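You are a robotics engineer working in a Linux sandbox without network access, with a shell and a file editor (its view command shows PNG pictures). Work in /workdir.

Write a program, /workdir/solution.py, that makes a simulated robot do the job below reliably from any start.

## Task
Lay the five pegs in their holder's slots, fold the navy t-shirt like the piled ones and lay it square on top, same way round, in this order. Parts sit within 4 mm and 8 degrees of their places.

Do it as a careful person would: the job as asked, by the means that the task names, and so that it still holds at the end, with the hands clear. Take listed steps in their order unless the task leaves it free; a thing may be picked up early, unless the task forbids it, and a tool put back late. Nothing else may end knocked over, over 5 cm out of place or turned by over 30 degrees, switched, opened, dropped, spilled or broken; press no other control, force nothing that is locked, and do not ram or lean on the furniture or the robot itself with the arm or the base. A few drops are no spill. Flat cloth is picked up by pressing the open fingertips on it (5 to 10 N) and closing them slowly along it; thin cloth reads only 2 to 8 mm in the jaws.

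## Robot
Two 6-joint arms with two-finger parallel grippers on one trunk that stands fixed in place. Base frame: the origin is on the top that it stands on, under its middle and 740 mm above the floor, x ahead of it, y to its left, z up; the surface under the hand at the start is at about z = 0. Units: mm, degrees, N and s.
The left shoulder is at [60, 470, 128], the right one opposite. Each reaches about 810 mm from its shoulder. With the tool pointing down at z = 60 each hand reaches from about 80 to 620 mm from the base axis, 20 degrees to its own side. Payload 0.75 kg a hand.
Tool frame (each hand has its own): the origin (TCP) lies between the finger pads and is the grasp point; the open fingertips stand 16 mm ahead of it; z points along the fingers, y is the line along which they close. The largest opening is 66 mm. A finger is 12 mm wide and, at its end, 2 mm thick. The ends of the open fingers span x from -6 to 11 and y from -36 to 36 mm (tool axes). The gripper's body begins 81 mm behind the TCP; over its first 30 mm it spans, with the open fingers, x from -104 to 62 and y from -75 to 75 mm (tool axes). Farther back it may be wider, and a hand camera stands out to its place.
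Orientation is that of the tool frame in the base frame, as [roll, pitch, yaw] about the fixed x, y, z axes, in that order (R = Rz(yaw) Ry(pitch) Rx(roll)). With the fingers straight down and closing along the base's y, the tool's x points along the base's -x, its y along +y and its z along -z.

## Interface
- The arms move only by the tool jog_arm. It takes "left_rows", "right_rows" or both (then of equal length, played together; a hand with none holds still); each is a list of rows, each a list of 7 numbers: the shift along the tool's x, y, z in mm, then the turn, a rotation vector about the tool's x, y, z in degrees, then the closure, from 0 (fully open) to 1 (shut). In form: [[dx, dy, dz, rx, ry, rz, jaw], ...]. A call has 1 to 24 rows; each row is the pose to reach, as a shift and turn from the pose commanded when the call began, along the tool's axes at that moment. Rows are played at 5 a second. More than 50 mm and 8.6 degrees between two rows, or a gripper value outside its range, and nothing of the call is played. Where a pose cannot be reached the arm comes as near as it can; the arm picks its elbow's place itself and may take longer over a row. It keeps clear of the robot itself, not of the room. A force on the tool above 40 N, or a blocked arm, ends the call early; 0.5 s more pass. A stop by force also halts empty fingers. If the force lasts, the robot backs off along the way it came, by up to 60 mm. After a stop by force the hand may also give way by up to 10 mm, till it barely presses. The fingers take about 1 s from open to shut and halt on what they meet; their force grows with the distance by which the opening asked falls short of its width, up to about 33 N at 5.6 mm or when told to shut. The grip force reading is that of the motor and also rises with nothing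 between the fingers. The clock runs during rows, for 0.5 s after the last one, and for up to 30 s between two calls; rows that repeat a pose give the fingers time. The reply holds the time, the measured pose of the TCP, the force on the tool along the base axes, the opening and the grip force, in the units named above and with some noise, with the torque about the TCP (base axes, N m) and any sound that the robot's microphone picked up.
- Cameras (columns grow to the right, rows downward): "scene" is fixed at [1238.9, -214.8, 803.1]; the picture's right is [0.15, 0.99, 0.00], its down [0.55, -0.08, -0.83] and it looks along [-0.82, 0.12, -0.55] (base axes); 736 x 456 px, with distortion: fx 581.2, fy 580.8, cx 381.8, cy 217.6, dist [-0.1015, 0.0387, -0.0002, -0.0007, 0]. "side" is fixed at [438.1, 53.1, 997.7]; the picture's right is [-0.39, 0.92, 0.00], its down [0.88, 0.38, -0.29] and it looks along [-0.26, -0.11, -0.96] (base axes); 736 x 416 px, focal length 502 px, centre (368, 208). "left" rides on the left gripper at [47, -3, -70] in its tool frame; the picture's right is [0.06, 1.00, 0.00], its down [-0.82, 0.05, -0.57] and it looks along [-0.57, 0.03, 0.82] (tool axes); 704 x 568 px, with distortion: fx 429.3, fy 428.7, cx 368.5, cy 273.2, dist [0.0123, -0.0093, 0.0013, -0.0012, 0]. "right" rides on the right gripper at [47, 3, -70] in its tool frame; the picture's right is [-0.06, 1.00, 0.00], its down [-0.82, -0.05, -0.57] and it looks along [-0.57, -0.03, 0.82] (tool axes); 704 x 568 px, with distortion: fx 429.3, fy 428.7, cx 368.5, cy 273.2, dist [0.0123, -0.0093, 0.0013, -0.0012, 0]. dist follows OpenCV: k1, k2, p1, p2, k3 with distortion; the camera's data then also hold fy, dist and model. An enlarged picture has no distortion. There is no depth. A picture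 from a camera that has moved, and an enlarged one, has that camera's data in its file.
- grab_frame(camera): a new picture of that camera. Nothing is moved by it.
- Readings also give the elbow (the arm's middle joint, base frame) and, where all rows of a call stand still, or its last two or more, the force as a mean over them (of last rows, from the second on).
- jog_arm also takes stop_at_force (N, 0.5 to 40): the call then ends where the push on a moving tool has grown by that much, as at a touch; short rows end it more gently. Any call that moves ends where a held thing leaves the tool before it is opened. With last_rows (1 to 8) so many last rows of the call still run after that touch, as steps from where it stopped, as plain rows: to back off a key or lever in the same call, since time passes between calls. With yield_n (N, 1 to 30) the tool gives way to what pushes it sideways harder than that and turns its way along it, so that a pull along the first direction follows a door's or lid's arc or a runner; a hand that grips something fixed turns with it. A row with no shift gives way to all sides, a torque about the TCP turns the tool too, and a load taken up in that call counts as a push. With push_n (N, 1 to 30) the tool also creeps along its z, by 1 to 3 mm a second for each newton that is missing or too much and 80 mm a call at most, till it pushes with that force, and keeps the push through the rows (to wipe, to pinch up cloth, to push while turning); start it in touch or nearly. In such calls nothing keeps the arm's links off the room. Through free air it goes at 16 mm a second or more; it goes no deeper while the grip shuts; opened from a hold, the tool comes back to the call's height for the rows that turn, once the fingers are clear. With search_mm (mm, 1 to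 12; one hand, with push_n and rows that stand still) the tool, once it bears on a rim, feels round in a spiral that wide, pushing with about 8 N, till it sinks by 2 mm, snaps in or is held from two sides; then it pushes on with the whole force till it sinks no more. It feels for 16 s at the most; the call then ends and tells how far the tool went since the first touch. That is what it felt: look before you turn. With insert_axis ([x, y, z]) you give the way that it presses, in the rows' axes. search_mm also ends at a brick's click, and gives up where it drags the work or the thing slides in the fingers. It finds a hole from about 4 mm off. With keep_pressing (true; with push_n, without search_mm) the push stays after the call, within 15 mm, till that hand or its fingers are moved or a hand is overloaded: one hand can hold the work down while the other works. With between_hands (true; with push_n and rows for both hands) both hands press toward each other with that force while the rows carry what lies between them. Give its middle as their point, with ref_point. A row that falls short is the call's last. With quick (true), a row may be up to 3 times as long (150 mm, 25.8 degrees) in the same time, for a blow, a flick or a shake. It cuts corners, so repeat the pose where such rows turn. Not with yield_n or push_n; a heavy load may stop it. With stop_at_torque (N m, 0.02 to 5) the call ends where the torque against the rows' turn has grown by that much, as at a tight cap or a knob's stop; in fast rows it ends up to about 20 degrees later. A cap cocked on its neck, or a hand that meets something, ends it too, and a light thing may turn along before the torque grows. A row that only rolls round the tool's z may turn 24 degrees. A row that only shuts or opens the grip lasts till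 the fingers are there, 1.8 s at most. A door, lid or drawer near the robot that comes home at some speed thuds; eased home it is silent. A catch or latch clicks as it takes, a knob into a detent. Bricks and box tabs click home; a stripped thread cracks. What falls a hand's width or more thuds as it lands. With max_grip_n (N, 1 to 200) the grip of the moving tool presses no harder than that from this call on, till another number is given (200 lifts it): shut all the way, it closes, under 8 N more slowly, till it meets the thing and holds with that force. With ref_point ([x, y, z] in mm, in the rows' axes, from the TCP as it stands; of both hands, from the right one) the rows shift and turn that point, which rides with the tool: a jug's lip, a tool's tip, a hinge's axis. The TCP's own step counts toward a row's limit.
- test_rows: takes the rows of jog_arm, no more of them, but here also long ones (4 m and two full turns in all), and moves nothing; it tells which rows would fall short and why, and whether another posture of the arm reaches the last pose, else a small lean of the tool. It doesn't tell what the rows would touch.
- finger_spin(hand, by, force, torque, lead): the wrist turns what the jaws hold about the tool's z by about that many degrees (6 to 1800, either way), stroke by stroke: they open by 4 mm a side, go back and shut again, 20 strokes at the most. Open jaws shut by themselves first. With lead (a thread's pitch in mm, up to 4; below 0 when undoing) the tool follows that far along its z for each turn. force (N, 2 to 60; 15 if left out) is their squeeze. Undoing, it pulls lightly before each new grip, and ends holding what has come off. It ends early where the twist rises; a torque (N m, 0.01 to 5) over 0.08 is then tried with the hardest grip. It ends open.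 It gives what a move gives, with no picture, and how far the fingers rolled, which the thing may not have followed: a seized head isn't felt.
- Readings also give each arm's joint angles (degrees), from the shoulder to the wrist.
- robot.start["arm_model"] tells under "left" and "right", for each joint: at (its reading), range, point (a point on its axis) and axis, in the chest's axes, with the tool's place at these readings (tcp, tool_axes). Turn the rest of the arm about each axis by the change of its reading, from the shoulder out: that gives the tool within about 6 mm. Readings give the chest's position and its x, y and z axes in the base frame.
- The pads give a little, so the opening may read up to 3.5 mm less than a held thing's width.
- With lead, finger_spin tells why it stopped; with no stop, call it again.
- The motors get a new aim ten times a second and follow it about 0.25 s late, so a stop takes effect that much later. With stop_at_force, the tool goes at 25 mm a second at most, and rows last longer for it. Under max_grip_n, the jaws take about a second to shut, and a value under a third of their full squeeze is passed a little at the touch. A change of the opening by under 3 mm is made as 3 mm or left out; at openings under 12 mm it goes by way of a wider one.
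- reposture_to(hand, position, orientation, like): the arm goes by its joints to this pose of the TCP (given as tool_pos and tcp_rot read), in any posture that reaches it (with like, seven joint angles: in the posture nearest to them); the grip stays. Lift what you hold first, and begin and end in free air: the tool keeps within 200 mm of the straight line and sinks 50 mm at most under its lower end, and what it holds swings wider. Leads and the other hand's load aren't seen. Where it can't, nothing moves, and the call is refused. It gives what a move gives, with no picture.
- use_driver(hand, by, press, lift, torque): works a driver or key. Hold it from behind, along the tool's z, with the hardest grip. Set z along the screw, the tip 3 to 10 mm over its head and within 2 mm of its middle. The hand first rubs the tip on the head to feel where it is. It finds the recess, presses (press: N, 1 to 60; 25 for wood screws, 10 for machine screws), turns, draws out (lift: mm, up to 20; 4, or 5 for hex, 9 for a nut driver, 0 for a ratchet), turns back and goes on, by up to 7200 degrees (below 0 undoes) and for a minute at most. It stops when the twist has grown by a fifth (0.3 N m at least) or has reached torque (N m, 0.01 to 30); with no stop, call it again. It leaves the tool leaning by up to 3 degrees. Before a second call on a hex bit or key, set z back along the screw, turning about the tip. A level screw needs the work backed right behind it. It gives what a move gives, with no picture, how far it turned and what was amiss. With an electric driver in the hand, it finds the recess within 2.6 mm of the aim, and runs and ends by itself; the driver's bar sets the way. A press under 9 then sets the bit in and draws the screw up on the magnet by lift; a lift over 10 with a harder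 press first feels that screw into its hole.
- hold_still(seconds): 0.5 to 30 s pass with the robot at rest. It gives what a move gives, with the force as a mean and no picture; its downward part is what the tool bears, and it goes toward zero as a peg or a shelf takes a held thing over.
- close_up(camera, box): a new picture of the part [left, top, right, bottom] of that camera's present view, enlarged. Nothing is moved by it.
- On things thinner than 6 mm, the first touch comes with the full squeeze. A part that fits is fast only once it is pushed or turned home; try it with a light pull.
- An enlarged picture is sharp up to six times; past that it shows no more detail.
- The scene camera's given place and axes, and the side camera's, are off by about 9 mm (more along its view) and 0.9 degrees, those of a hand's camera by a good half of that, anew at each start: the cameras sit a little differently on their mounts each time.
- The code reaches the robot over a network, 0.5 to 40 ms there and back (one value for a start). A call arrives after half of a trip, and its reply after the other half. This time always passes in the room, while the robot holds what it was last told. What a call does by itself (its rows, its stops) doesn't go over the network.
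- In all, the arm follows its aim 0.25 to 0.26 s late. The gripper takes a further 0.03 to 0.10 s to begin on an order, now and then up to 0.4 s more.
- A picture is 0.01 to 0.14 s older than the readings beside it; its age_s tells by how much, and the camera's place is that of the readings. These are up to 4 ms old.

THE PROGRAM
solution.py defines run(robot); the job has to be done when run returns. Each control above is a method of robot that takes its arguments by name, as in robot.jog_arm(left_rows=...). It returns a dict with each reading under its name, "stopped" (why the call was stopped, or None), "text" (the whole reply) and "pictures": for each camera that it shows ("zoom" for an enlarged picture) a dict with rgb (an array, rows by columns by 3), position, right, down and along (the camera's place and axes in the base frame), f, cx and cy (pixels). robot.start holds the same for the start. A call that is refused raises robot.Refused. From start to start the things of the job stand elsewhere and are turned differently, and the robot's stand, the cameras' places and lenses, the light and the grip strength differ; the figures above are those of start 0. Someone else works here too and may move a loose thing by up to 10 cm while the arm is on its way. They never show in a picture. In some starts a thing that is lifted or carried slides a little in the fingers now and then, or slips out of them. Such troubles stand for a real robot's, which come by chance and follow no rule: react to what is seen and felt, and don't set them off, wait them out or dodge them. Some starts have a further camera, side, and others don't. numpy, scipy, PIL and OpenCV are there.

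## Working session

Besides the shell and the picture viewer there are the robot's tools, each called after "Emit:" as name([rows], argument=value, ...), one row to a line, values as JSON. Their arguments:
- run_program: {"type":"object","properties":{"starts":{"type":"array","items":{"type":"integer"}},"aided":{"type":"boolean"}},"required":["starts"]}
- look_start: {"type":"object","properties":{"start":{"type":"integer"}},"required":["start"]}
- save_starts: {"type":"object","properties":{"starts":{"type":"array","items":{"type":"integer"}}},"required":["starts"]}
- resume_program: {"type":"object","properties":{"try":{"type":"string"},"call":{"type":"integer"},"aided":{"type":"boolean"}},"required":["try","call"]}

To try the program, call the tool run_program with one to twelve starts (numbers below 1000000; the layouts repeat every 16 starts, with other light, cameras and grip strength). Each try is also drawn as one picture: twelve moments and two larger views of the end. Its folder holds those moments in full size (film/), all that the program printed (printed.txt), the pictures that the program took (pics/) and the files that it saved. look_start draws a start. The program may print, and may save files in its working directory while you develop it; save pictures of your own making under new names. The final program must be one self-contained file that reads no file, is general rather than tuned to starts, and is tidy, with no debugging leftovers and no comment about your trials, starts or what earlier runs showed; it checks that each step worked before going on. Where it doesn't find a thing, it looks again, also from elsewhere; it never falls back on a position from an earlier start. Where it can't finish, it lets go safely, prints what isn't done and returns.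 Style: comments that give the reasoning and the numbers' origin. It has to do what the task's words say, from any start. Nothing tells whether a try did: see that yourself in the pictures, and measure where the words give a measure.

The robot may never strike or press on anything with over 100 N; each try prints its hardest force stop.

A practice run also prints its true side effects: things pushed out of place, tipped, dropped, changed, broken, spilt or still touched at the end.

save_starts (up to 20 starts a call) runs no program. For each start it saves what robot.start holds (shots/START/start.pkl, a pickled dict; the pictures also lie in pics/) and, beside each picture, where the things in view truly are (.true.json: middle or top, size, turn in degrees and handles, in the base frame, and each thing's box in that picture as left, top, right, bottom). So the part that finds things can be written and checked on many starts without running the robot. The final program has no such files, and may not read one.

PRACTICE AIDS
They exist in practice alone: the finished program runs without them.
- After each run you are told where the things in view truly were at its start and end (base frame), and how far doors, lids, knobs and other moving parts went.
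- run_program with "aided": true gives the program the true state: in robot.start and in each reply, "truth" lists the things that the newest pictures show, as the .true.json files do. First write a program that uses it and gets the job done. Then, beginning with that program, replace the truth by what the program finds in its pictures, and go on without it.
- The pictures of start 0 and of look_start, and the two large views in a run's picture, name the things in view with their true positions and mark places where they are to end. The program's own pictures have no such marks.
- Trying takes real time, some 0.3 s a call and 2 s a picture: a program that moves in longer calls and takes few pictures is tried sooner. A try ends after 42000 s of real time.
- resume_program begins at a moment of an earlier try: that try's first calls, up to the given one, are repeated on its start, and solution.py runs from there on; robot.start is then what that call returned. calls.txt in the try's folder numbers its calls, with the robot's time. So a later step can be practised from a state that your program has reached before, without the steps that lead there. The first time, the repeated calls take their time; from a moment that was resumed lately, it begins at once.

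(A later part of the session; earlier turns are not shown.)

```bash
cd /workdir && ls && wc -l src/*.py && cat src/10_geometry.py src/20_arm.py
```

```text
__pycache__
exp
pics
runs
shots
solution.py
src
start0
tools
v
   89 src/10_geometry.py
  296 src/20_arm.py
  373 src/30_sight.py
  241 src/40_calibration.py
  364 src/50_pegs.py
  127 src/60_cloth_sight.py
  177 src/70_slide.py
  242 src/80_shirt.py
    9 src/90_run.py
   91 src/dev.py
 2009 total
"""Lay five pegs in their holder, fold the navy t-shirt and lay it on the pile.

Lengths are in mm and angles in degrees, in the base frame unless said otherwise.
A pose is a 4 x 4 matrix. The table top is z = 0.
"""
import itertools
from functools import cached_property

import cv2
import numpy as np
from scipy.ndimage import map_coordinates
from scipy.optimize import least_squares
from scipy.spatial.transform import Rotation


class Setback(Exception):
    """A step did not work out. The caller looks again and starts the step anew."""


# ------------------------------------------------------------------ geometry

def frame(position=(0, 0, 0), turn=(0, 0, 0)):
    """The pose with this origin and this rotation vector."""
    pose = np.eye(4)
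    pose[:3, :3] = cv2.Rodrigues(np.radians(np.asarray(turn, float)))[0]
    pose[:3, 3] = position
    return pose


def flat(place, yaw, z=0.0):
    """The pose of a thing that lies level."""
    return frame((place[0], place[1], z), (0, 0, yaw))


def nudged(pose, change):
    """The pose shifted and turned along its own axes (three numbers each)."""
    return pose @ frame(change[:3], change[3:6])


def inverse(pose):
    return np.linalg.inv(pose)


def carry(pose, points):
    """Points given in a pose's own axes, as seen from outside it."""
    return np.asarray(points, float) @ pose[:3, :3].T + pose[:3, 3]


def turn_of(pose):
    return np.degrees(cv2.Rodrigues(np.ascontiguousarray(pose[:3, :3]))[0].ravel())


def norm(vector):
    return float(np.linalg.norm(vector))


def heading(vector):
    return float(np.degrees(np.arctan2(vector[1], vector[0])))


def toward(angle):
    """The level unit vector with this heading."""
    return np.array([np.cos(np.radians(angle)), np.sin(np.radians(angle))])


def yaw_of(pose):
    return heading(pose[:2, 0])


def wrap(angle, period=360):
    return (angle + period / 2) % period - period / 2


def at_height(places, z):
    """Places on the table (the last axis holds x and y) raised to a height."""
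    places = np.asarray(places, float)[..., :2]
    return np.concatenate([places, np.full(places.shape[:-1] + (1,), float(z))], -1)


def within(pose, places):
    """Places on the table in the own axes of a level pose."""
    return carry(inverse(pose), at_height(places, 0))[..., :2]


def placed(pose, places):
    """Places given in the own axes of a level pose, on the table."""
    return carry(pose, at_height(places, 0))[..., :2]


# ---------------------------------------------------------------------- arms

# From robot.start["arm_model"]: with all joints at zero an arm stands straight up.
SHOULDERS = {"left": np.array([60.0, 470, 128]), "right": np.array([60.0, -470, 128])}
UPPER_ARM, FOREARM, HAND = 305.9, 300.0, 199.7
JOINT_AXES = np.eye(3)[[2, 1, 1, 2, 1, 2]]
LINKS = (0, 0, UPPER_ARM, FOREARM, 0, 0)
# The joints' ranges less some 5 degrees; the elbow stays 18 degrees short of straight.
JOINT_LOW = np.array([-170, -85, 18, -170, -100, -170])
JOINT_HIGH = np.array([170, 77, 160, 170, 121, 170])
# Rough masses (kg) and their centres on the upper arm, the forearm and the hand.
MASSES = ((1, 0.8, (0, 0, 153)), (2, 0.8, (0, 0, 150)), (5, 0.9, (-15, 0, 70)))
# The soft joints rest this far below their command per N m of that weight,
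# and friction keeps them this far behind it (degrees, from command less reading).
DROOP = np.array([0, 0.12, 0.16, 0.5, 0.5, 0])
FRICTION = np.array([0.3, 0.55, 0.6, 0.22, 0.24, 0.33])

TIP = np.array([3.3, 0, 16])  # between the fingertips, in the tool frame
FULL_OPENING = 66.0
FINGERS_DOWN = frame(turn=(0, 180, 0))


def joint_frames(joints):
    """Each joint's pose about the shoulder."""
    steps = (frame((0, 0, link), axis * angle)
             for link, axis, angle in zip(LINKS, JOINT_AXES, joints))
    return list(itertools.accumulate(steps, np.matmul))


def weight_torques(joints):
    """What the arm's own weight puts on each joint, in N m."""
    frames = np.array(joint_frames(joints))
    axes = np.einsum("jab,jb->ja", frames[:, :3, :3], JOINT_AXES)
    torques = np.zeros(6)
    for link, mass, centre in MASSES:
        lever = carry(frames[link], centre) - frames[:, :3, 3]
        moment = 9.8e-3 * mass * (lever[:, 0] * axes[:, 1] - lever[:, 1] * axes[:, 0])
        torques[:link + 1] += moment[:link + 1]
    return torques


def tool_pose(tip, yaw, lean):
    """Fingers down with the camera behind them as seen along yaw, then leaned.

    lean is a level vector: the way the fingers point, as long as the angle.
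    """
    return (frame(tip, (lean[1], -lean[0], 0)) @ frame(turn=(0, 0, yaw))
            @ FINGERS_DOWN @ frame(-TIP))


class Arm:
    """One arm: its kinematics, the errors of its readings and where it was sent."""

    # The errors of the readings, with their likely sizes: the joints' zeros, the
    # joints' give per N m, the place of the shoulder, and the camera's mount.
    ERROR_SIZES = np.array([1.5, 1.5, 1.5, 3, 3, 3] + [0.001, 0.15, 0.2, 1, 1.5, 0.001]
                           + [3, 3, 1.5] + [5, 5, 5, 0.4, 0.4, 0.4])

    def __init__(self, name, start):
        self.name = name
        self.side = 1 if name == "left" else -1
        self.shoulder = SHOULDERS[name]
        self.errors = np.zeros(len(self.ERROR_SIZES))
        self.joints = np.zeros(6)
        # What is added to the joints' commands: always, and in the way that each is going.
        self.trim, self.friction, self.going = np.zeros(6), FRICTION.copy(), np.zeros(6)
        self.take(start)
        self.mount = inverse(self.read) @ picture_pose(start["pictures"][name])
        self.command = self.read
        self.aim = dict(tip=self.tip, yaw=0.0, lean=np.zeros(2), opening=FULL_OPENING)

    def take(self, reply):
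        """Keep this arm's readings from a reply."""
        self.read = frame(reply[self.name + "_tool_pos"])
        self.read[:3, :3] = Rotation.from_euler(
            "xyz", reply[self.name + "_tcp_rot"], degrees=True).as_matrix()
        self.joints = self.joints_for(self.read)
        self.width = reply[self.name + "_grip_width"]
        self.force = np.array(reply[self.name + "_ft_force"], float)

    def forward(self, joints):
        return frame(self.shoulder) @ joint_frames(joints)[-1] @ frame((0, 0, HAND))

    def joints_for(self, pose):
        """Inverse kinematics, elbow up. Beyond its reach the elbow comes out straight."""
        wrist = pose[:3, 3] - HAND * pose[:3, 2] - self.shoulder
        cosine = (wrist @ wrist - UPPER_ARM ** 2 - FOREARM ** 2) / (2 * UPPER_ARM * FOREARM)
        elbow = np.degrees(np.arccos(np.clip(cosine, -1, 1)))
        waist = heading(wrist)
        pitch = (heading((wrist[2], norm(wrist[:2])))
                 - heading(FOREARM * toward(elbow) + (UPPER_ARM, 0)))
        rest = inverse(frame(turn=(0, 0, waist)) @ frame(turn=(0, pitch + elbow, 0))) @ pose
        twist, bend = heading(rest[:2, 2]), np.degrees(np.arccos(np.clip(rest[2, 2], -1, 1)))
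        roll = heading((-rest[2, 0], rest[2, 1]))
        if abs(twist) > 120:  # the same pose with the wrist bent upward
            twist, bend, roll = wrap(twist + 180), -bend, wrap(roll + 180)
        return np.array([waist, pitch, elbow, twist, bend, roll])

    def true_pose(self, joints, torques, errors):
        """Where the tool really is at these readings."""
        return frame(errors[12:15]) @ self.forward(joints + errors[:6] + errors[6:12] * torques)

    def readings_for(self, pose):
        """The readings at which the tool really has this pose."""
        joints = self.joints_for(frame(-self.errors[12:15]) @ pose)
        return joints - self.errors[:6] - self.errors[6:12] * weight_torques(joints)

    @property
    def pose(self):
        return self.true_pose(self.joints, weight_torques(self.joints), self.errors)

    @property
    def tip(self):
        return carry(self.pose, TIP)

    def bearing(self, place):
        return heading(np.asarray(place)[:2] - self.shoulder[:2])

    def reaches(self, pose):
        joints = self.joints_for(pose)
        read = joints - self.errors[:6]
        return joints[2] > JOINT_LOW[2] and all((JOINT_LOW - 3 < read) & (read < JOINT_HIGH))

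    def lean_needed(self, tip, yaw, lean=(0, 0)):
        """The lean, with as much added away from the shoulder as the reach asks for."""
        outward = toward(self.bearing(tip))
        for extra in range(125):
            leaned = np.asarray(lean, float) + extra * outward
            joints = self.joints_for(tool_pose(tip, yaw, leaned))
            if (joints[2] > JOINT_LOW[2] and joints[1] < JOINT_HIGH[1]
                    and joints[4] - self.errors[4] < JOINT_HIGH[4]):
                return leaned
        raise Setback(f"the {self.name} hand cannot reach {np.round(tip)}")

    def pose_for(self, aim):
        return tool_pose(aim["tip"], aim["yaw"],
                         self.lean_needed(aim["tip"], aim["yaw"], aim["lean"]))

    def commands_for(self, aims):
        """Poses to command so that the tool follows the aims despite droop and friction."""
        before, poses = self.joints, []
        for aim in aims:
            joints = self.readings_for(self.pose_for(aim))
            self.going = np.tanh(wrap(joints - before) / 0.15)
            poses.append(self.forward(joints + self.friction * self.going + self.trim
                                      - DROOP * weight_torques(joints)))
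            before = joints
        return poses

    def miss(self):
        """How far the readings put the fingertips from their aim."""
        return self.tip - self.aim["tip"]


def step(tip=None, yaw=None, lean=None, opening=None, rows=None):
    """One leg of a hand's path. What is left out stays; rows makes the leg last longer."""
    given = dict(tip=tip, yaw=yaw, lean=lean, opening=opening, rows=rows)
    return {key: np.asarray(value, float) for key, value in given.items() if value is not None}


def step_to(tool):
    """The step that gives the tool this pose."""
    tilt = np.degrees(np.arccos(np.clip(-tool[2, 2], -1, 1)))
    lean = tilt * toward(heading(tool[:2, 2]))
    upright = frame(turn=(-lean[1], lean[0], 0)) @ tool
    return step(carry(tool, TIP), yaw_of(upright) + 180, lean)


class Hands:
    """Moves one arm or both along paths of the fingertips."""

    # jog_arm allows 24 rows, and 50 mm and 8.6 degrees from one row to the next.
    ROWS, SHIFT, TURN = 24, 49.0, 8.4

    def __init__(self, robot):
        self.robot = robot
        self.left, self.right = Arm("left", robot.start), Arm("right", robot.start)
        self.both = (self.left, self.right)

    def take(self, reply):
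        for arm in self.both:
            arm.take(reply)
        self.clock = reply["clock"]  #dev

    def other(self, arm):
        return self.right if arm is self.left else self.left

    def anchor(self, arm):
        """Rows count from a command that no reading tells; reposture_to makes it known."""
        pose = arm.commands_for([arm.aim])[0]
        angles = Rotation.from_matrix(pose[:3, :3]).as_euler("xyz", degrees=True)
        now = self.robot.hold_still(seconds=0.5)[arm.name + "_joint angles"]
        try:
            self.take(self.robot.reposture_to(hand=arm.name, position=pose[:3, 3].tolist(),
                                              orientation=angles.tolist(), like=list(now)))
            arm.command = pose
        except self.robot.Refused:
            log("anchor refused")  #dev
            pass

    def move(self, paths, stride=40.0, **options):
        """Play each arm's list of steps, leg by leg in time with the other's.

        stride is the fingertips' way per row, at five rows a second.
        Returns False if the robot ended the move early.
        """
        aims = self._sample(paths, stride)
        poses = {arm: arm.commands_for(aims[arm]) for arm in paths}
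        rows = list(self._within_limits(aims, poses))
        for first in range(0, len(rows), self.ROWS):
            if not self._play(rows[first:first + self.ROWS], options):
                return False
        return True

    def go(self, arm, *steps, **options):
        return self.move({arm: steps}, **options)

    def press(self, paths, force):
        """Play the steps while the tools push along themselves with this force."""
        self.move(paths, push_n=force)
        for arm in paths:  # the robot has moved its command by itself, to near the reading
            arm.command = arm.forward(arm.joints)
            arm.aim = dict(arm.aim, tip=arm.tip)

    def settle(self, arm, tolerance, tries=4, axes=None):
        """Work off what friction and droop have left. Only for a tool in free air.

        With axes the tolerance holds along them, and three times as much otherwise.
        """
        for _ in range(tries):
            miss = arm.miss()
            if max(norm(miss) / 3, norm(miss if axes is None else axes @ miss)) < tolerance:
                break
            left_over = wrap(arm.readings_for(arm.pose_for(arm.aim)) - arm.joints)
            arm.trim = np.clip(arm.trim + 0.3 * left_over, -1.2, 1.2)
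            arm.friction = np.clip(arm.friction + 0.3 * left_over * arm.going, 0, 2 * FRICTION)
            self.go(arm, step())

    def _sample(self, paths, stride):
        aims = {arm: [arm.aim] for arm in paths}
        for legs in itertools.zip_longest(*paths.values(), fillvalue={}):
            ends, count = {}, 1
            for arm, leg in zip(paths, legs):
                start = aims[arm][-1]
                end = ends[arm] = {key: leg.get(key, start[key]) for key in start}
                # The wrist rolls half a turn to either side of the arm's own bearing.
                bearing = arm.bearing(end["tip"])
                end["yaw"] = bearing + wrap(end["yaw"] - bearing)
                swing = np.hypot(end["yaw"] - start["yaw"], norm(end["lean"] - start["lean"]))
                count = max(count, norm(end["tip"] - start["tip"]) / stride, swing / 7.2,
                            leg.get("rows", 1))
            count = int(np.ceil(count))
            for arm, end in ends.items():
                start = aims[arm][-1]
                aims[arm] += [{key: start[key] + (end[key] - start[key]) * row / count
                               for key in start} for row in range(1, count + 1)]
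        return {arm: path[1:] for arm, path in aims.items()}

    def _within_limits(self, aims, poses):
        """Yield rows as {arm: (pose, aim)}, split where one would be too long."""
        last = {arm: arm.command for arm in aims}
        for row in range(len(next(iter(aims.values())))):
            changes = {}
            for arm in aims:
                change = inverse(last[arm]) @ poses[arm][row]
                changes[arm] = np.r_[change[:3, 3], turn_of(change)]
            parts = 1 + int(max(max(norm(change[:3]) / self.SHIFT, norm(change[3:]) / self.TURN)
                                for change in changes.values()))
            for part in range(1, parts + 1):
                yield {arm: (nudged(last[arm], changes[arm] * part / parts), aims[arm][row])
                       for arm in aims}
            last = {arm: poses[arm][row] for arm in aims}

    def _play(self, rows, options):
        arguments = {}
        for arm in rows[0]:
            changes = [(inverse(arm.command) @ row[arm][0], row[arm][1]) for row in rows]
            arguments[arm.name + "_rows"] = [
                [*change[:3, 3].tolist(), *turn_of(change).tolist(),
                 float(np.clip(1 - aim["opening"] / FULL_OPENING, 0, 1))]
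                for change, aim in changes]
        reply = self.robot.jog_arm(**arguments, **options)
        self.take(reply)
        for arm in rows[0]:
            arm.command, arm.aim = rows[-1][arm]
            log_move(arm, reply, len(rows))  #dev
            # After a stop or a shortfall the robot counts on from where the tool is.
            if reply["stopped"] or f"{arm.name} hand out of reach" in reply["text"]:
                arm.command = arm.forward(arm.joints)
            if reply["stopped"]:
                nearest = min((row[arm][1] for row in rows),
                              key=lambda aim: norm(aim["tip"] - arm.tip))
                arm.aim = dict(nearest, tip=arm.tip)
        return not reply["stopped"]
```

```bash
cd /workdir && cat src/80_shirt.py && cat exp/f1.py && cat src/dev.py
```

```text
# --------------------------------------------------------------------- shirt

def cloth_grip(arm, place, yaw, opening, lean=24, z=0.0):
    """The step for a pinch. Leaning fingers raise a thicker ridge than upright ones."""
    for angle in sorted(range(-20, 52, 2), key=lambda angle: abs(angle - lean)):
        if all(arm.reaches(tool_pose(at_height(place, z + above), yaw, angle * toward(yaw)))
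               for above in (-8, 40)):
            return step(at_height(place, z), yaw, angle * toward(yaw), opening)
    raise Setback(f"the {arm.name} hand cannot reach the shirt")


def arch(start, end, height, z_end, legs=6):
    """Steps along a half ellipse between two places, which turns a flap of cloth over."""
    turns = np.linspace(0, np.pi, legs + 1)[1:]
    return [step(at_height(start[:2] + (end[:2] - start[:2]) * (1 - np.cos(turn)) / 2,
                           max(height * np.sin(turn), z_end))) for turn in turns]


class ClothHands:
    """Pinching, carrying and letting go of cloth."""

    def __init__(self, cell):
        self.cell, self.hands, self.eyes = cell, cell.hands, cell.eyes

    def look_from(self, steps, z=4.0):
        """A chart from these hands' cameras; the scene camera fills in what they miss."""
        self.hands.move({arm: [self.cell.rise_step(arm, 90), pose_step, step(rows=2)]
                         for arm, pose_step in steps.items()}, stride=46)
        return Chart([self.eyes.look(name) for name in [arm.name for arm in steps] + ["scene"]], z)

    def survey(self):
        """The middle of the table, each side edge of the shirt from the hand that faces it."""
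        return self.look_from({arm: step((335, arm.side * 225, 360), -90 * arm.side, (0, 0),
                                         FULL_OPENING) for arm in self.hands.both})

    def pinch(self, grips, least=1.5):
        """Press the open fingertips on the cloth and close them; True once all hold some.

        One layer reads 2 mm in the jaws, and less than that slips out.
        """
        high = 60
        for _ in range(3):
            def above(height):
                return {arm: dict(grip, tip=grip["tip"] + (0, 0, height))
                        for arm, grip in grips.items()}
            self.hands.move({arm: [self.cell.rise_step(arm, high), above(high)[arm], above(16)[arm]]
                             for arm in grips}, stride=46)
            self.hands.move({arm: [pose_step] for arm, pose_step in above(7).items()})
            # Closing by 10 mm a row is slow enough to gather the cloth.
            rows = np.ceil((max(grip["opening"] for grip in grips.values()) - 16) / 10.5)
            self.hands.press({arm: [step(rows=2), step(opening=16, rows=rows), step(opening=0)]
                              for arm in grips}, 7)
            if any(arm.aim["opening"] > 1 for arm in grips):  # the call was cut short
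                self.hands.move({arm: [step(opening=0, rows=2)] for arm in grips})
            log("  pinch", [(arm.name, arm.width, arm.tip, arm.tip[:2] - grip["tip"][:2], round(norm(grip["lean"]))) for arm, grip in grips.items()])  #dev
            grips = {arm: dict(grip, opening=min(grip["opening"] + 6, 60))
                     for arm, grip in grips.items() if arm.width < least}
            if not grips:
                return True
            self.hands.move({arm: [step(arm.aim["tip"] + (0, 0, 6), opening=grip["opening"], rows=3)]
                             for arm, grip in grips.items()})
            high = 30
        return False

    def take_corners(self, corners):
        """Pinch corners, given for each hand as (rough place, its heading, the hand's yaw).

        Returns how far from its corner each hand holds the cloth.
        """
        bites = {}
        for _ in range(5):
            chart = self.look_from({arm: self.over_corner(arm, place, yaw)
                                    for arm, (place, _, yaw) in corners.items()})
            grips = {}
            for arm, (place, way, yaw) in corners.items():
                found = utmost(chart.cloth(), way)
                log("  corner", arm.name, place, found, truth_shirt())  #dev
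                if norm(found - place) < 60:  # or else it is looked at again from nearer
                    grips[arm] = cloth_grip(arm, *chart.grip_near(found, yaw, 46), 46)
                corners[arm] = (found, way, yaw)
            if len(grips) == len(corners):
                self.pinch(grips)
                bites.update({arm: norm(arm.tip[:2] - corners.pop(arm)[0])
                              for arm in grips if self.holds(arm)})
            if not corners:
                return bites
        raise Setback("a corner of the shirt cannot be picked up")

    def over_corner(self, arm, place, yaw):
        target = place + 25 * toward(yaw)
        for distance in (170, 230, 300):
            pose_step = vantage(arm, target, distance, wrap(yaw - arm.bearing(target)))
            if pose_step:
                return pose_step
        return step(at_height(place, 170), yaw, (0, 0), FULL_OPENING)

    def holds(self, arm):
        return arm.aim["opening"] < 1 and arm.width > 0.6

    def carry(self, paths, stride=40.0):
        """Move with the cloth, and make sure that it comes along."""
        if not (self.hands.move(paths, stride) and all(map(self.holds, paths))):
            raise Setback("the shirt slipped out of the fingers")

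    def lay(self, paths, stride=40.0):
        """The same for a path that ends on the table, where a slip does no harm."""
        if not self.hands.move(paths, stride) and any(
                norm(arm.tip - path[-1]["tip"]) > 60 for arm, path in paths.items()):
            raise Setback("the shirt slipped out of the fingers")

    def release(self, *arms, sweep=(0, 0, 0)):
        """Open the fingers, brush the pinched ridge over by sweep, and rise."""
        self.hands.move({arm: [step(opening=30 if any(sweep) else 44, rows=3),
                               step(arm.aim["tip"] + sweep, rows=3 if any(sweep) else 1),
                               step(arm.aim["tip"] + sweep + (0, 0, 70))] for arm in arms})

    def abreast(self, pose, span, *legs):
        """Paths for both hands, facing each other across a pose's x axis.

        Each leg is (x, z) in that pose, and how far the fingers lean toward each other.
        """
        return {arm: [step(carry(pose, (x, arm.side * span / 2, z)), yaw_of(pose) - 90 * arm.side,
                           -arm.side * lean * pose[:2, 1]) for x, z, lean in legs]
                for arm in self.hands.both}


class ShirtJob:
    """Spreads the shirt face down midway between the arms, folds it and stacks it.

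    Cloth keeps its shape only between two hands, and the pile lies where only the left
    one reaches. So the pile is slid nearer for the stacking, and slid back afterwards.
    """

    HEM_X = 95.0  # the hem then clears the pole's foot, and the collar is still on the table
    HALF_WIDTH, LENGTH = 102.0, 238.0  # of a piled shirt
    CLEAR = 297.0  # a sleeve reaches 260 mm from the middle

    def __init__(self, cell, holder_pose):
        self.cell, self.hands, self.cloth = cell, cell.hands, ClothHands(cell)
        self.left, self.right = cell.left, cell.right
        self.chart = self.cloth.survey()
        table = self.chart.table()
        self.front = Chart.PLACES[table & (np.abs(Chart.PLACES[..., 1]) < 100)][:, 0].max()
        table |= (Chart.PLACES[..., 0] < self.front) & (Chart.PLACES[..., 1] > 0)
        self.pile = Pile(cell, table)
        self.holder = None if holder_pose is None else Holder(cell, table, holder_pose)
        self.frame = None  # of the spread shirt, as for SHIRT_OUTLINE

    # ---- spreading

    def make_room(self):
        if self.holder:
            self.cell.rest(self.left)
            self.holder.slide(lambda pose: max(0, self.holder.outline(pose)[:, 1].max() + self.CLEAR),
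                              self.chart.shirt)
        self.pile.locate()
        self.cell.rest(self.left)

    def trail(self, way):
        """Hang the shirt from one corner and trail it down; the lowest corner ends up in front."""
        right = self.right
        corner = utmost(self.chart.cloth(), way)
        bite = self.cloth.take_corners({right: (corner, way, way + 180)})[right]
        # It hangs 530 mm long. A slanting descent keeps its end from curling under.
        self.cloth.carry({right: [step(at_height(right.tip, 120)), step((330, 60, 350), 60),
                                  step((330, 60, 600)), step((330, 115, 600)), step(rows=5),
                                  step((330, -325, 350), lean=(0, 50))]}, stride=46)

        def in_the_way(pose):
            return max(0, self.CLEAR - self.pile.outline(pose)[:, 1].min())
        if in_the_way(self.pile.pose) > 12:
            self.pile.slide(in_the_way, Chart([self.cell.eyes.look("scene")]).shirt)
        return bite

    def lay_diagonal(self):
        """Stretch the shirt from sleeve to far hem corner and lay it toward the robot.

        The other sleeve then lies farthest out. Returns the left hand's bite.
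        """
        left, right = self.left, self.right
        bite = self.cloth.take_corners({left: (np.array([330.0, 0]), 90, -90)})[left]
        # The trailing cloth sags, so it is at least this long between the hands.
        span = min(norm(left.tip - right.tip) + 20, 490)
        paths = self.cloth.abreast(np.eye(4), span, (480, 380, 40), (480, 380, 40), (170, 50, 30))
        paths[left][1]["rows"] = 3
        self.cloth.carry({left: [step((380, 50, 200))] + paths[left],
                          right: [step((400, -280, 380))] + paths[right]}, stride=43)
        return bite

    def lay_by_sleeves(self, bites):
        """Hang the shirt square from both sleeves and lay it away from the robot."""
        # More of the cloth lies toward the hand that has the sleeve.
        middle = Chart([self.cell.eyes.look("scene")]).cloth().mean(0)
        log("  middle", middle)  #dev
        hem_hand = self.left if middle[1] < 15 else self.right
        side = hem_hand.side
        self.cloth.release(hem_hand)
        bites.update(self.cloth.take_corners(
            {hem_hand: (np.array([480.0, 70 * side]), 35 * side, -115 * side)}))
        span = np.clip(522 - sum(bites.values()), 430, 480)  # 528 from cuff to cuff
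        log("  span", span, bites.values())  #dev
        # The hem hangs 380 mm lower. The collar falls forward, over the table's edge.
        paths = self.cloth.abreast(np.eye(4), span, (300, 420, 30), (250, 400, 30), (250, 400, 30))
        paths[self.left][2]["rows"] = 5
        self.cloth.carry({arm: [step(arm.tip + ((-30, 50 * side, 150) if arm is hem_hand
                                                else (30, 0, 150)))] + path
                          for arm, path in paths.items()}, stride=46)
        dev_snap("scene")  #dev
        end = self.front - 45
        self.cloth.lay(self.cloth.abreast(np.eye(4), span, (190, 370, 30), (240, 330, 30),
                                          (end, 130, 30), (end, 25, 30)))
        self.cloth.release(*self.hands.both)

    def draw_flat(self):
        """Draw the shirt by its hem toward the robot, which pulls the collar up flat."""
        bites = self.cloth.take_corners({arm: (np.array([230.0, 165 * arm.side]), 135 * arm.side,
                                               -90 * arm.side) for arm in self.hands.both})
        log("  bites", bites.values())  #dev
        start, end = (self.left.tip[0] + self.right.tip[0]) / 2, self.HEM_X + 32
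        span = norm(self.left.tip - self.right.tip) + 6
        self.cloth.lay(self.cloth.abreast(np.eye(4), span, (start - 8, 70, 24),
                                          ((start + end) / 2 + 10, 130, 24), (end + 3, 60, 24),
                                          (end, 12, 24)), stride=30)
        self.cloth.release(*self.hands.both)

    def find_flat_shirt(self):
        """True if the shirt's outline shows that it lies flat, collar away from the robot."""
        chart = self.chart = self.cloth.survey()
        edge = chart.edge(chart.shirt, chart.known)
        guess = flat(chart.cloth().mean(0) + (225, 0), 0)
        self.frame, misses = fit_outline(edge, SHIRT_OUTLINE, [guess])
        log("FLAT", self.frame[:2, 3], round(yaw_of(self.frame), 1), np.percentile(misses, [50, 80, 95, 100]), truth_shirt())  #dev
        return np.percentile(misses, 80) < 14

    def spread(self):
        bites = {self.right: self.trail(-90)}
        bites[self.left] = self.lay_diagonal()
        self.lay_by_sleeves(bites)
        self.draw_flat()
        return self.find_flat_shirt()


def run(robot):
    job=job_load(robot,'012_start1/state')
    try:
        log('front',job.front); job.make_room(); job_save(job,'room')
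        bites={job.right:job.trail(-90)}; dev_snap('scene')
        bites[job.left]=job.lay_diagonal()
        job.lay_by_sleeves(bites); job.draw_flat(); job.find_flat_shirt(); job_save(job,'flat')
    except Setback as e: print('SETBACK',e)
# ---- development only
import time, pickle, builtins
np.set_printoptions(precision=1, suppress=True, linewidth=220)
LOG=open('log.txt','w',buffering=1); T0=time.time(); DEV={}
def log(*a): LOG.write(' '.join(map(str,a))+'\n')
def print(*a): builtins.print(*a); log('PRINT',*a)
def log_move(arm,reply,n):
    extra=[l for l in reply['text'].split('\n') if not l.startswith(('clock','left_','right_','chest','left joints','right joints'))]
    log(f"    t={reply['clock']} w={time.time()-T0:.0f} #{DEV.get('calls')} n={n} {arm.name[0]} tip={arm.tip} miss={arm.miss()} F={arm.force} w={arm.width}",*(['!!',reply['stopped'],extra] if reply['stopped'] or extra else []))
class Spy:
    def __init__(s,robot): s._r=robot
    def __getattr__(s,k):
        v=getattr(s._r,k)
        if k in('start','Refused'): return v
        def call(**kw):
            r=v(**kw); DEV['calls']=DEV.get('calls',0)+1
            if r.get('truth'):
                for t in r['truth']:
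                    if t['name']!='line peg': DEV[t['name']]=t
                DEV['truth']=r['truth']
            if k in('grab_frame','close_up'): log('    pic',DEV['calls'],kw['camera'])
            return r
        return call
def dev_start(cell):
    DEV["cell"]=cell
    cell.robot=cell.hands.robot=cell.eyes.robot=Spy(cell.robot); DEV['truth0']=DEV['truth']=cell.robot.start.get('truth') or []
    for t in DEV['truth']: DEV[t['name']]=t
def truth_near(pose):
    T=[t for t in DEV['truth'] if t['name']=='line peg']
    if T:
        t=min(T,key=lambda t:norm(pose[:2,3]-t['centre'][:2])); return 'err',pose[:2,3]-t['centre'][:2],round(wrap(yaw_of(pose)-t['yaw']),1)
def log_calibration(cell):
    for c in cell.eyes.cameras.values(): log('CAL',c.name,c.errors,c.wood.round(2).tolist(),c in cell.eyes.fingertips)
    for k,(kind,p) in enumerate(cell.eyes.landmarks):
        T=[t for t in DEV['truth0'] if t['name']==('line peg' if kind=='peg' else 'peg holder')]
        t=min(T,key=lambda t:norm(p[:2]-t['centre'][:2])) if T else None
        log('CAL',kind,p,[sum(s[1]==k and s[0].camera is c for s in cell.eyes.sightings) for c in cell.eyes.cameras.values()],'err',t and p[:2]-t['centre'][:2])
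def dev_save(cell,name='state',**more):
    pickle.dump(dict(arms={a.name:dict(errors=a.errors,trim=a.trim,friction=a.friction,command=a.command,aim=a.aim,mount=a.mount) for a in cell.hands.both},
        cams={n:dict(errors=c.errors,wood_samples=c.wood_samples,fingers=c.fingers) for n,c in cell.eyes.cameras.items()},more=more,calls=DEV.get('calls')),open(name+'.pkl','wb'))
    log('friction',(10*cell.right.friction),10*cell.right.trim); log('SAVED',name,'after call',DEV.get('calls'))

def truth_slots():
    H=DEV.get('peg holder')
    if not H: return ''
    h=flat(H['centre'],H['yaw'])
    return 'TRUE '+' '.join('%d,%d,z%d,t%d'%(*carry(inverse(h),t['centre']),t['tilt']) for t in DEV['truth'] if t['name']=='line peg' and np.all(np.abs(carry(inverse(h),t['centre'])[:2])<(55,95)))
def dev_load(cell,path):
    st=pickle.load(open(path,'rb'))
    for a in cell.hands.both:
        d=st['arms'][a.name]; a.errors[:]=d['errors']; a.trim=d['trim']; a.friction=d.get('friction',a.friction); a.command=d['command']; a.aim=d['aim']; a.mount=d['mount']
    for n,c in cell.eyes.cameras.items():
        d=st['cams'][n]; c.errors[:]=d['errors']; c.wood_samples=d['wood_samples']; c.fingers=d['fingers']
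    DEV['calls']=st['calls']
    return st['more']
def chart_picture(chart,views,z,box=None):
    pts=at_height(Chart.PLACES,z); best=np.zeros(pts.shape[:2]); im=np.zeros(pts.shape,'f4')
    for v in views:
        r=pts-v.pose[:3,3]; m=r[...,2]**2/np.linalg.norm(r,axis=-1)**3*(v.sample(v.clear,pts)>.99); im[m>best]=v.sample(v.rgb[...,::-1],pts)[m>best]; best=np.maximum(best,m)
    im=(255*(im.clip(0,255)/255)**.6).astype('u1'); o=im.copy(); o[35::50]=255; o[:,20::50]=255; im=cv2.addWeighted(im,.8,o,.2,0)
    for p in chart.edge(chart.shirt,chart.known): im[int((p[0]-30)/2),int((p[1]+640)/2)]=(0,255,0)
    return im
def log_chart(chart,views,z):
    DEV['charts']=DEV.get('charts',0)+1
    cv2.imwrite(f"chart_{DEV.get('calls',0):03d}_{DEV['charts']:02d}.jpg",chart_picture(chart,views,z),[1,92])
def truth_of(slider):
    T=sorted([t for t in DEV['truth'] if t['name']==('piled t-shirt' if slider.NAME=='pile' else 'peg holder')],key=lambda t:-t['centre'][2])
    return 'TRUE '+' '.join('(%d,%d,%d)'%(*t['centre'][:2],t['yaw']-90*(slider.NAME=='pile')) for t in T) if T else ''
def truth_shirt():
    t=DEV.get('navy t-shirt')
    return f"TRUE {np.array(t['own_corners']).astype(int).tolist()} {[int(v) for v in t['neck']]} {t['lies_open']} top {t['top_z']}" if t and 'own_corners' in t else ''
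def dev_snap(*names):
    for n in names:
        try: DEV['cell'].robot.grab_frame(camera=n)
        except DEV['cell'].robot.Refused: pass
class Fake:
    def __init__(s,robot):
        s._r=robot; st=dict(robot.start)
        if len(st.get('pictures') or {})<3: st['pictures']=pickle.load(open('/workdir/shots/0/start.pkl','rb'))['pictures']
        s.start=st
    def __getattr__(s,k): return getattr(s._r,k)
def job_save(job,name):
    sl=lambda s:s and {k:v for k,v in s.__dict__.items() if k in('pose','home','room','covered')}
    dev_save(job.cell,name,job={k:v for k,v in job.__dict__.items() if k not in('cell','hands','cloth','left','right','pile','holder','chart')},pile=sl(job.pile),slider=sl(job.holder),chart={k:v for k,v in job.chart.__dict__.items()})
def job_load(robot,state):
    cell=Cell(Fake(robot)); dev_start(cell); m=dev_load(cell,f'/workdir/runs/{state}.pkl')
    if 'job' not in m: return ShirtJob(cell,m['holder'])
    job=ShirtJob.__new__(ShirtJob); job.__dict__.update(m['job'],cell=cell,hands=cell.hands,cloth=ClothHands(cell),left=cell.left,right=cell.right)
    job.chart=Chart.__new__(Chart); job.chart.__dict__.update(m['chart']); T=np.ones(Chart.PLACES.shape[:2],bool)
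    job.pile=Pile(cell,T); job.pile.__dict__.update(m['pile']); job.holder=Holder(cell,T,None); job.holder.__dict__.update(m['slider'])
    return job
```

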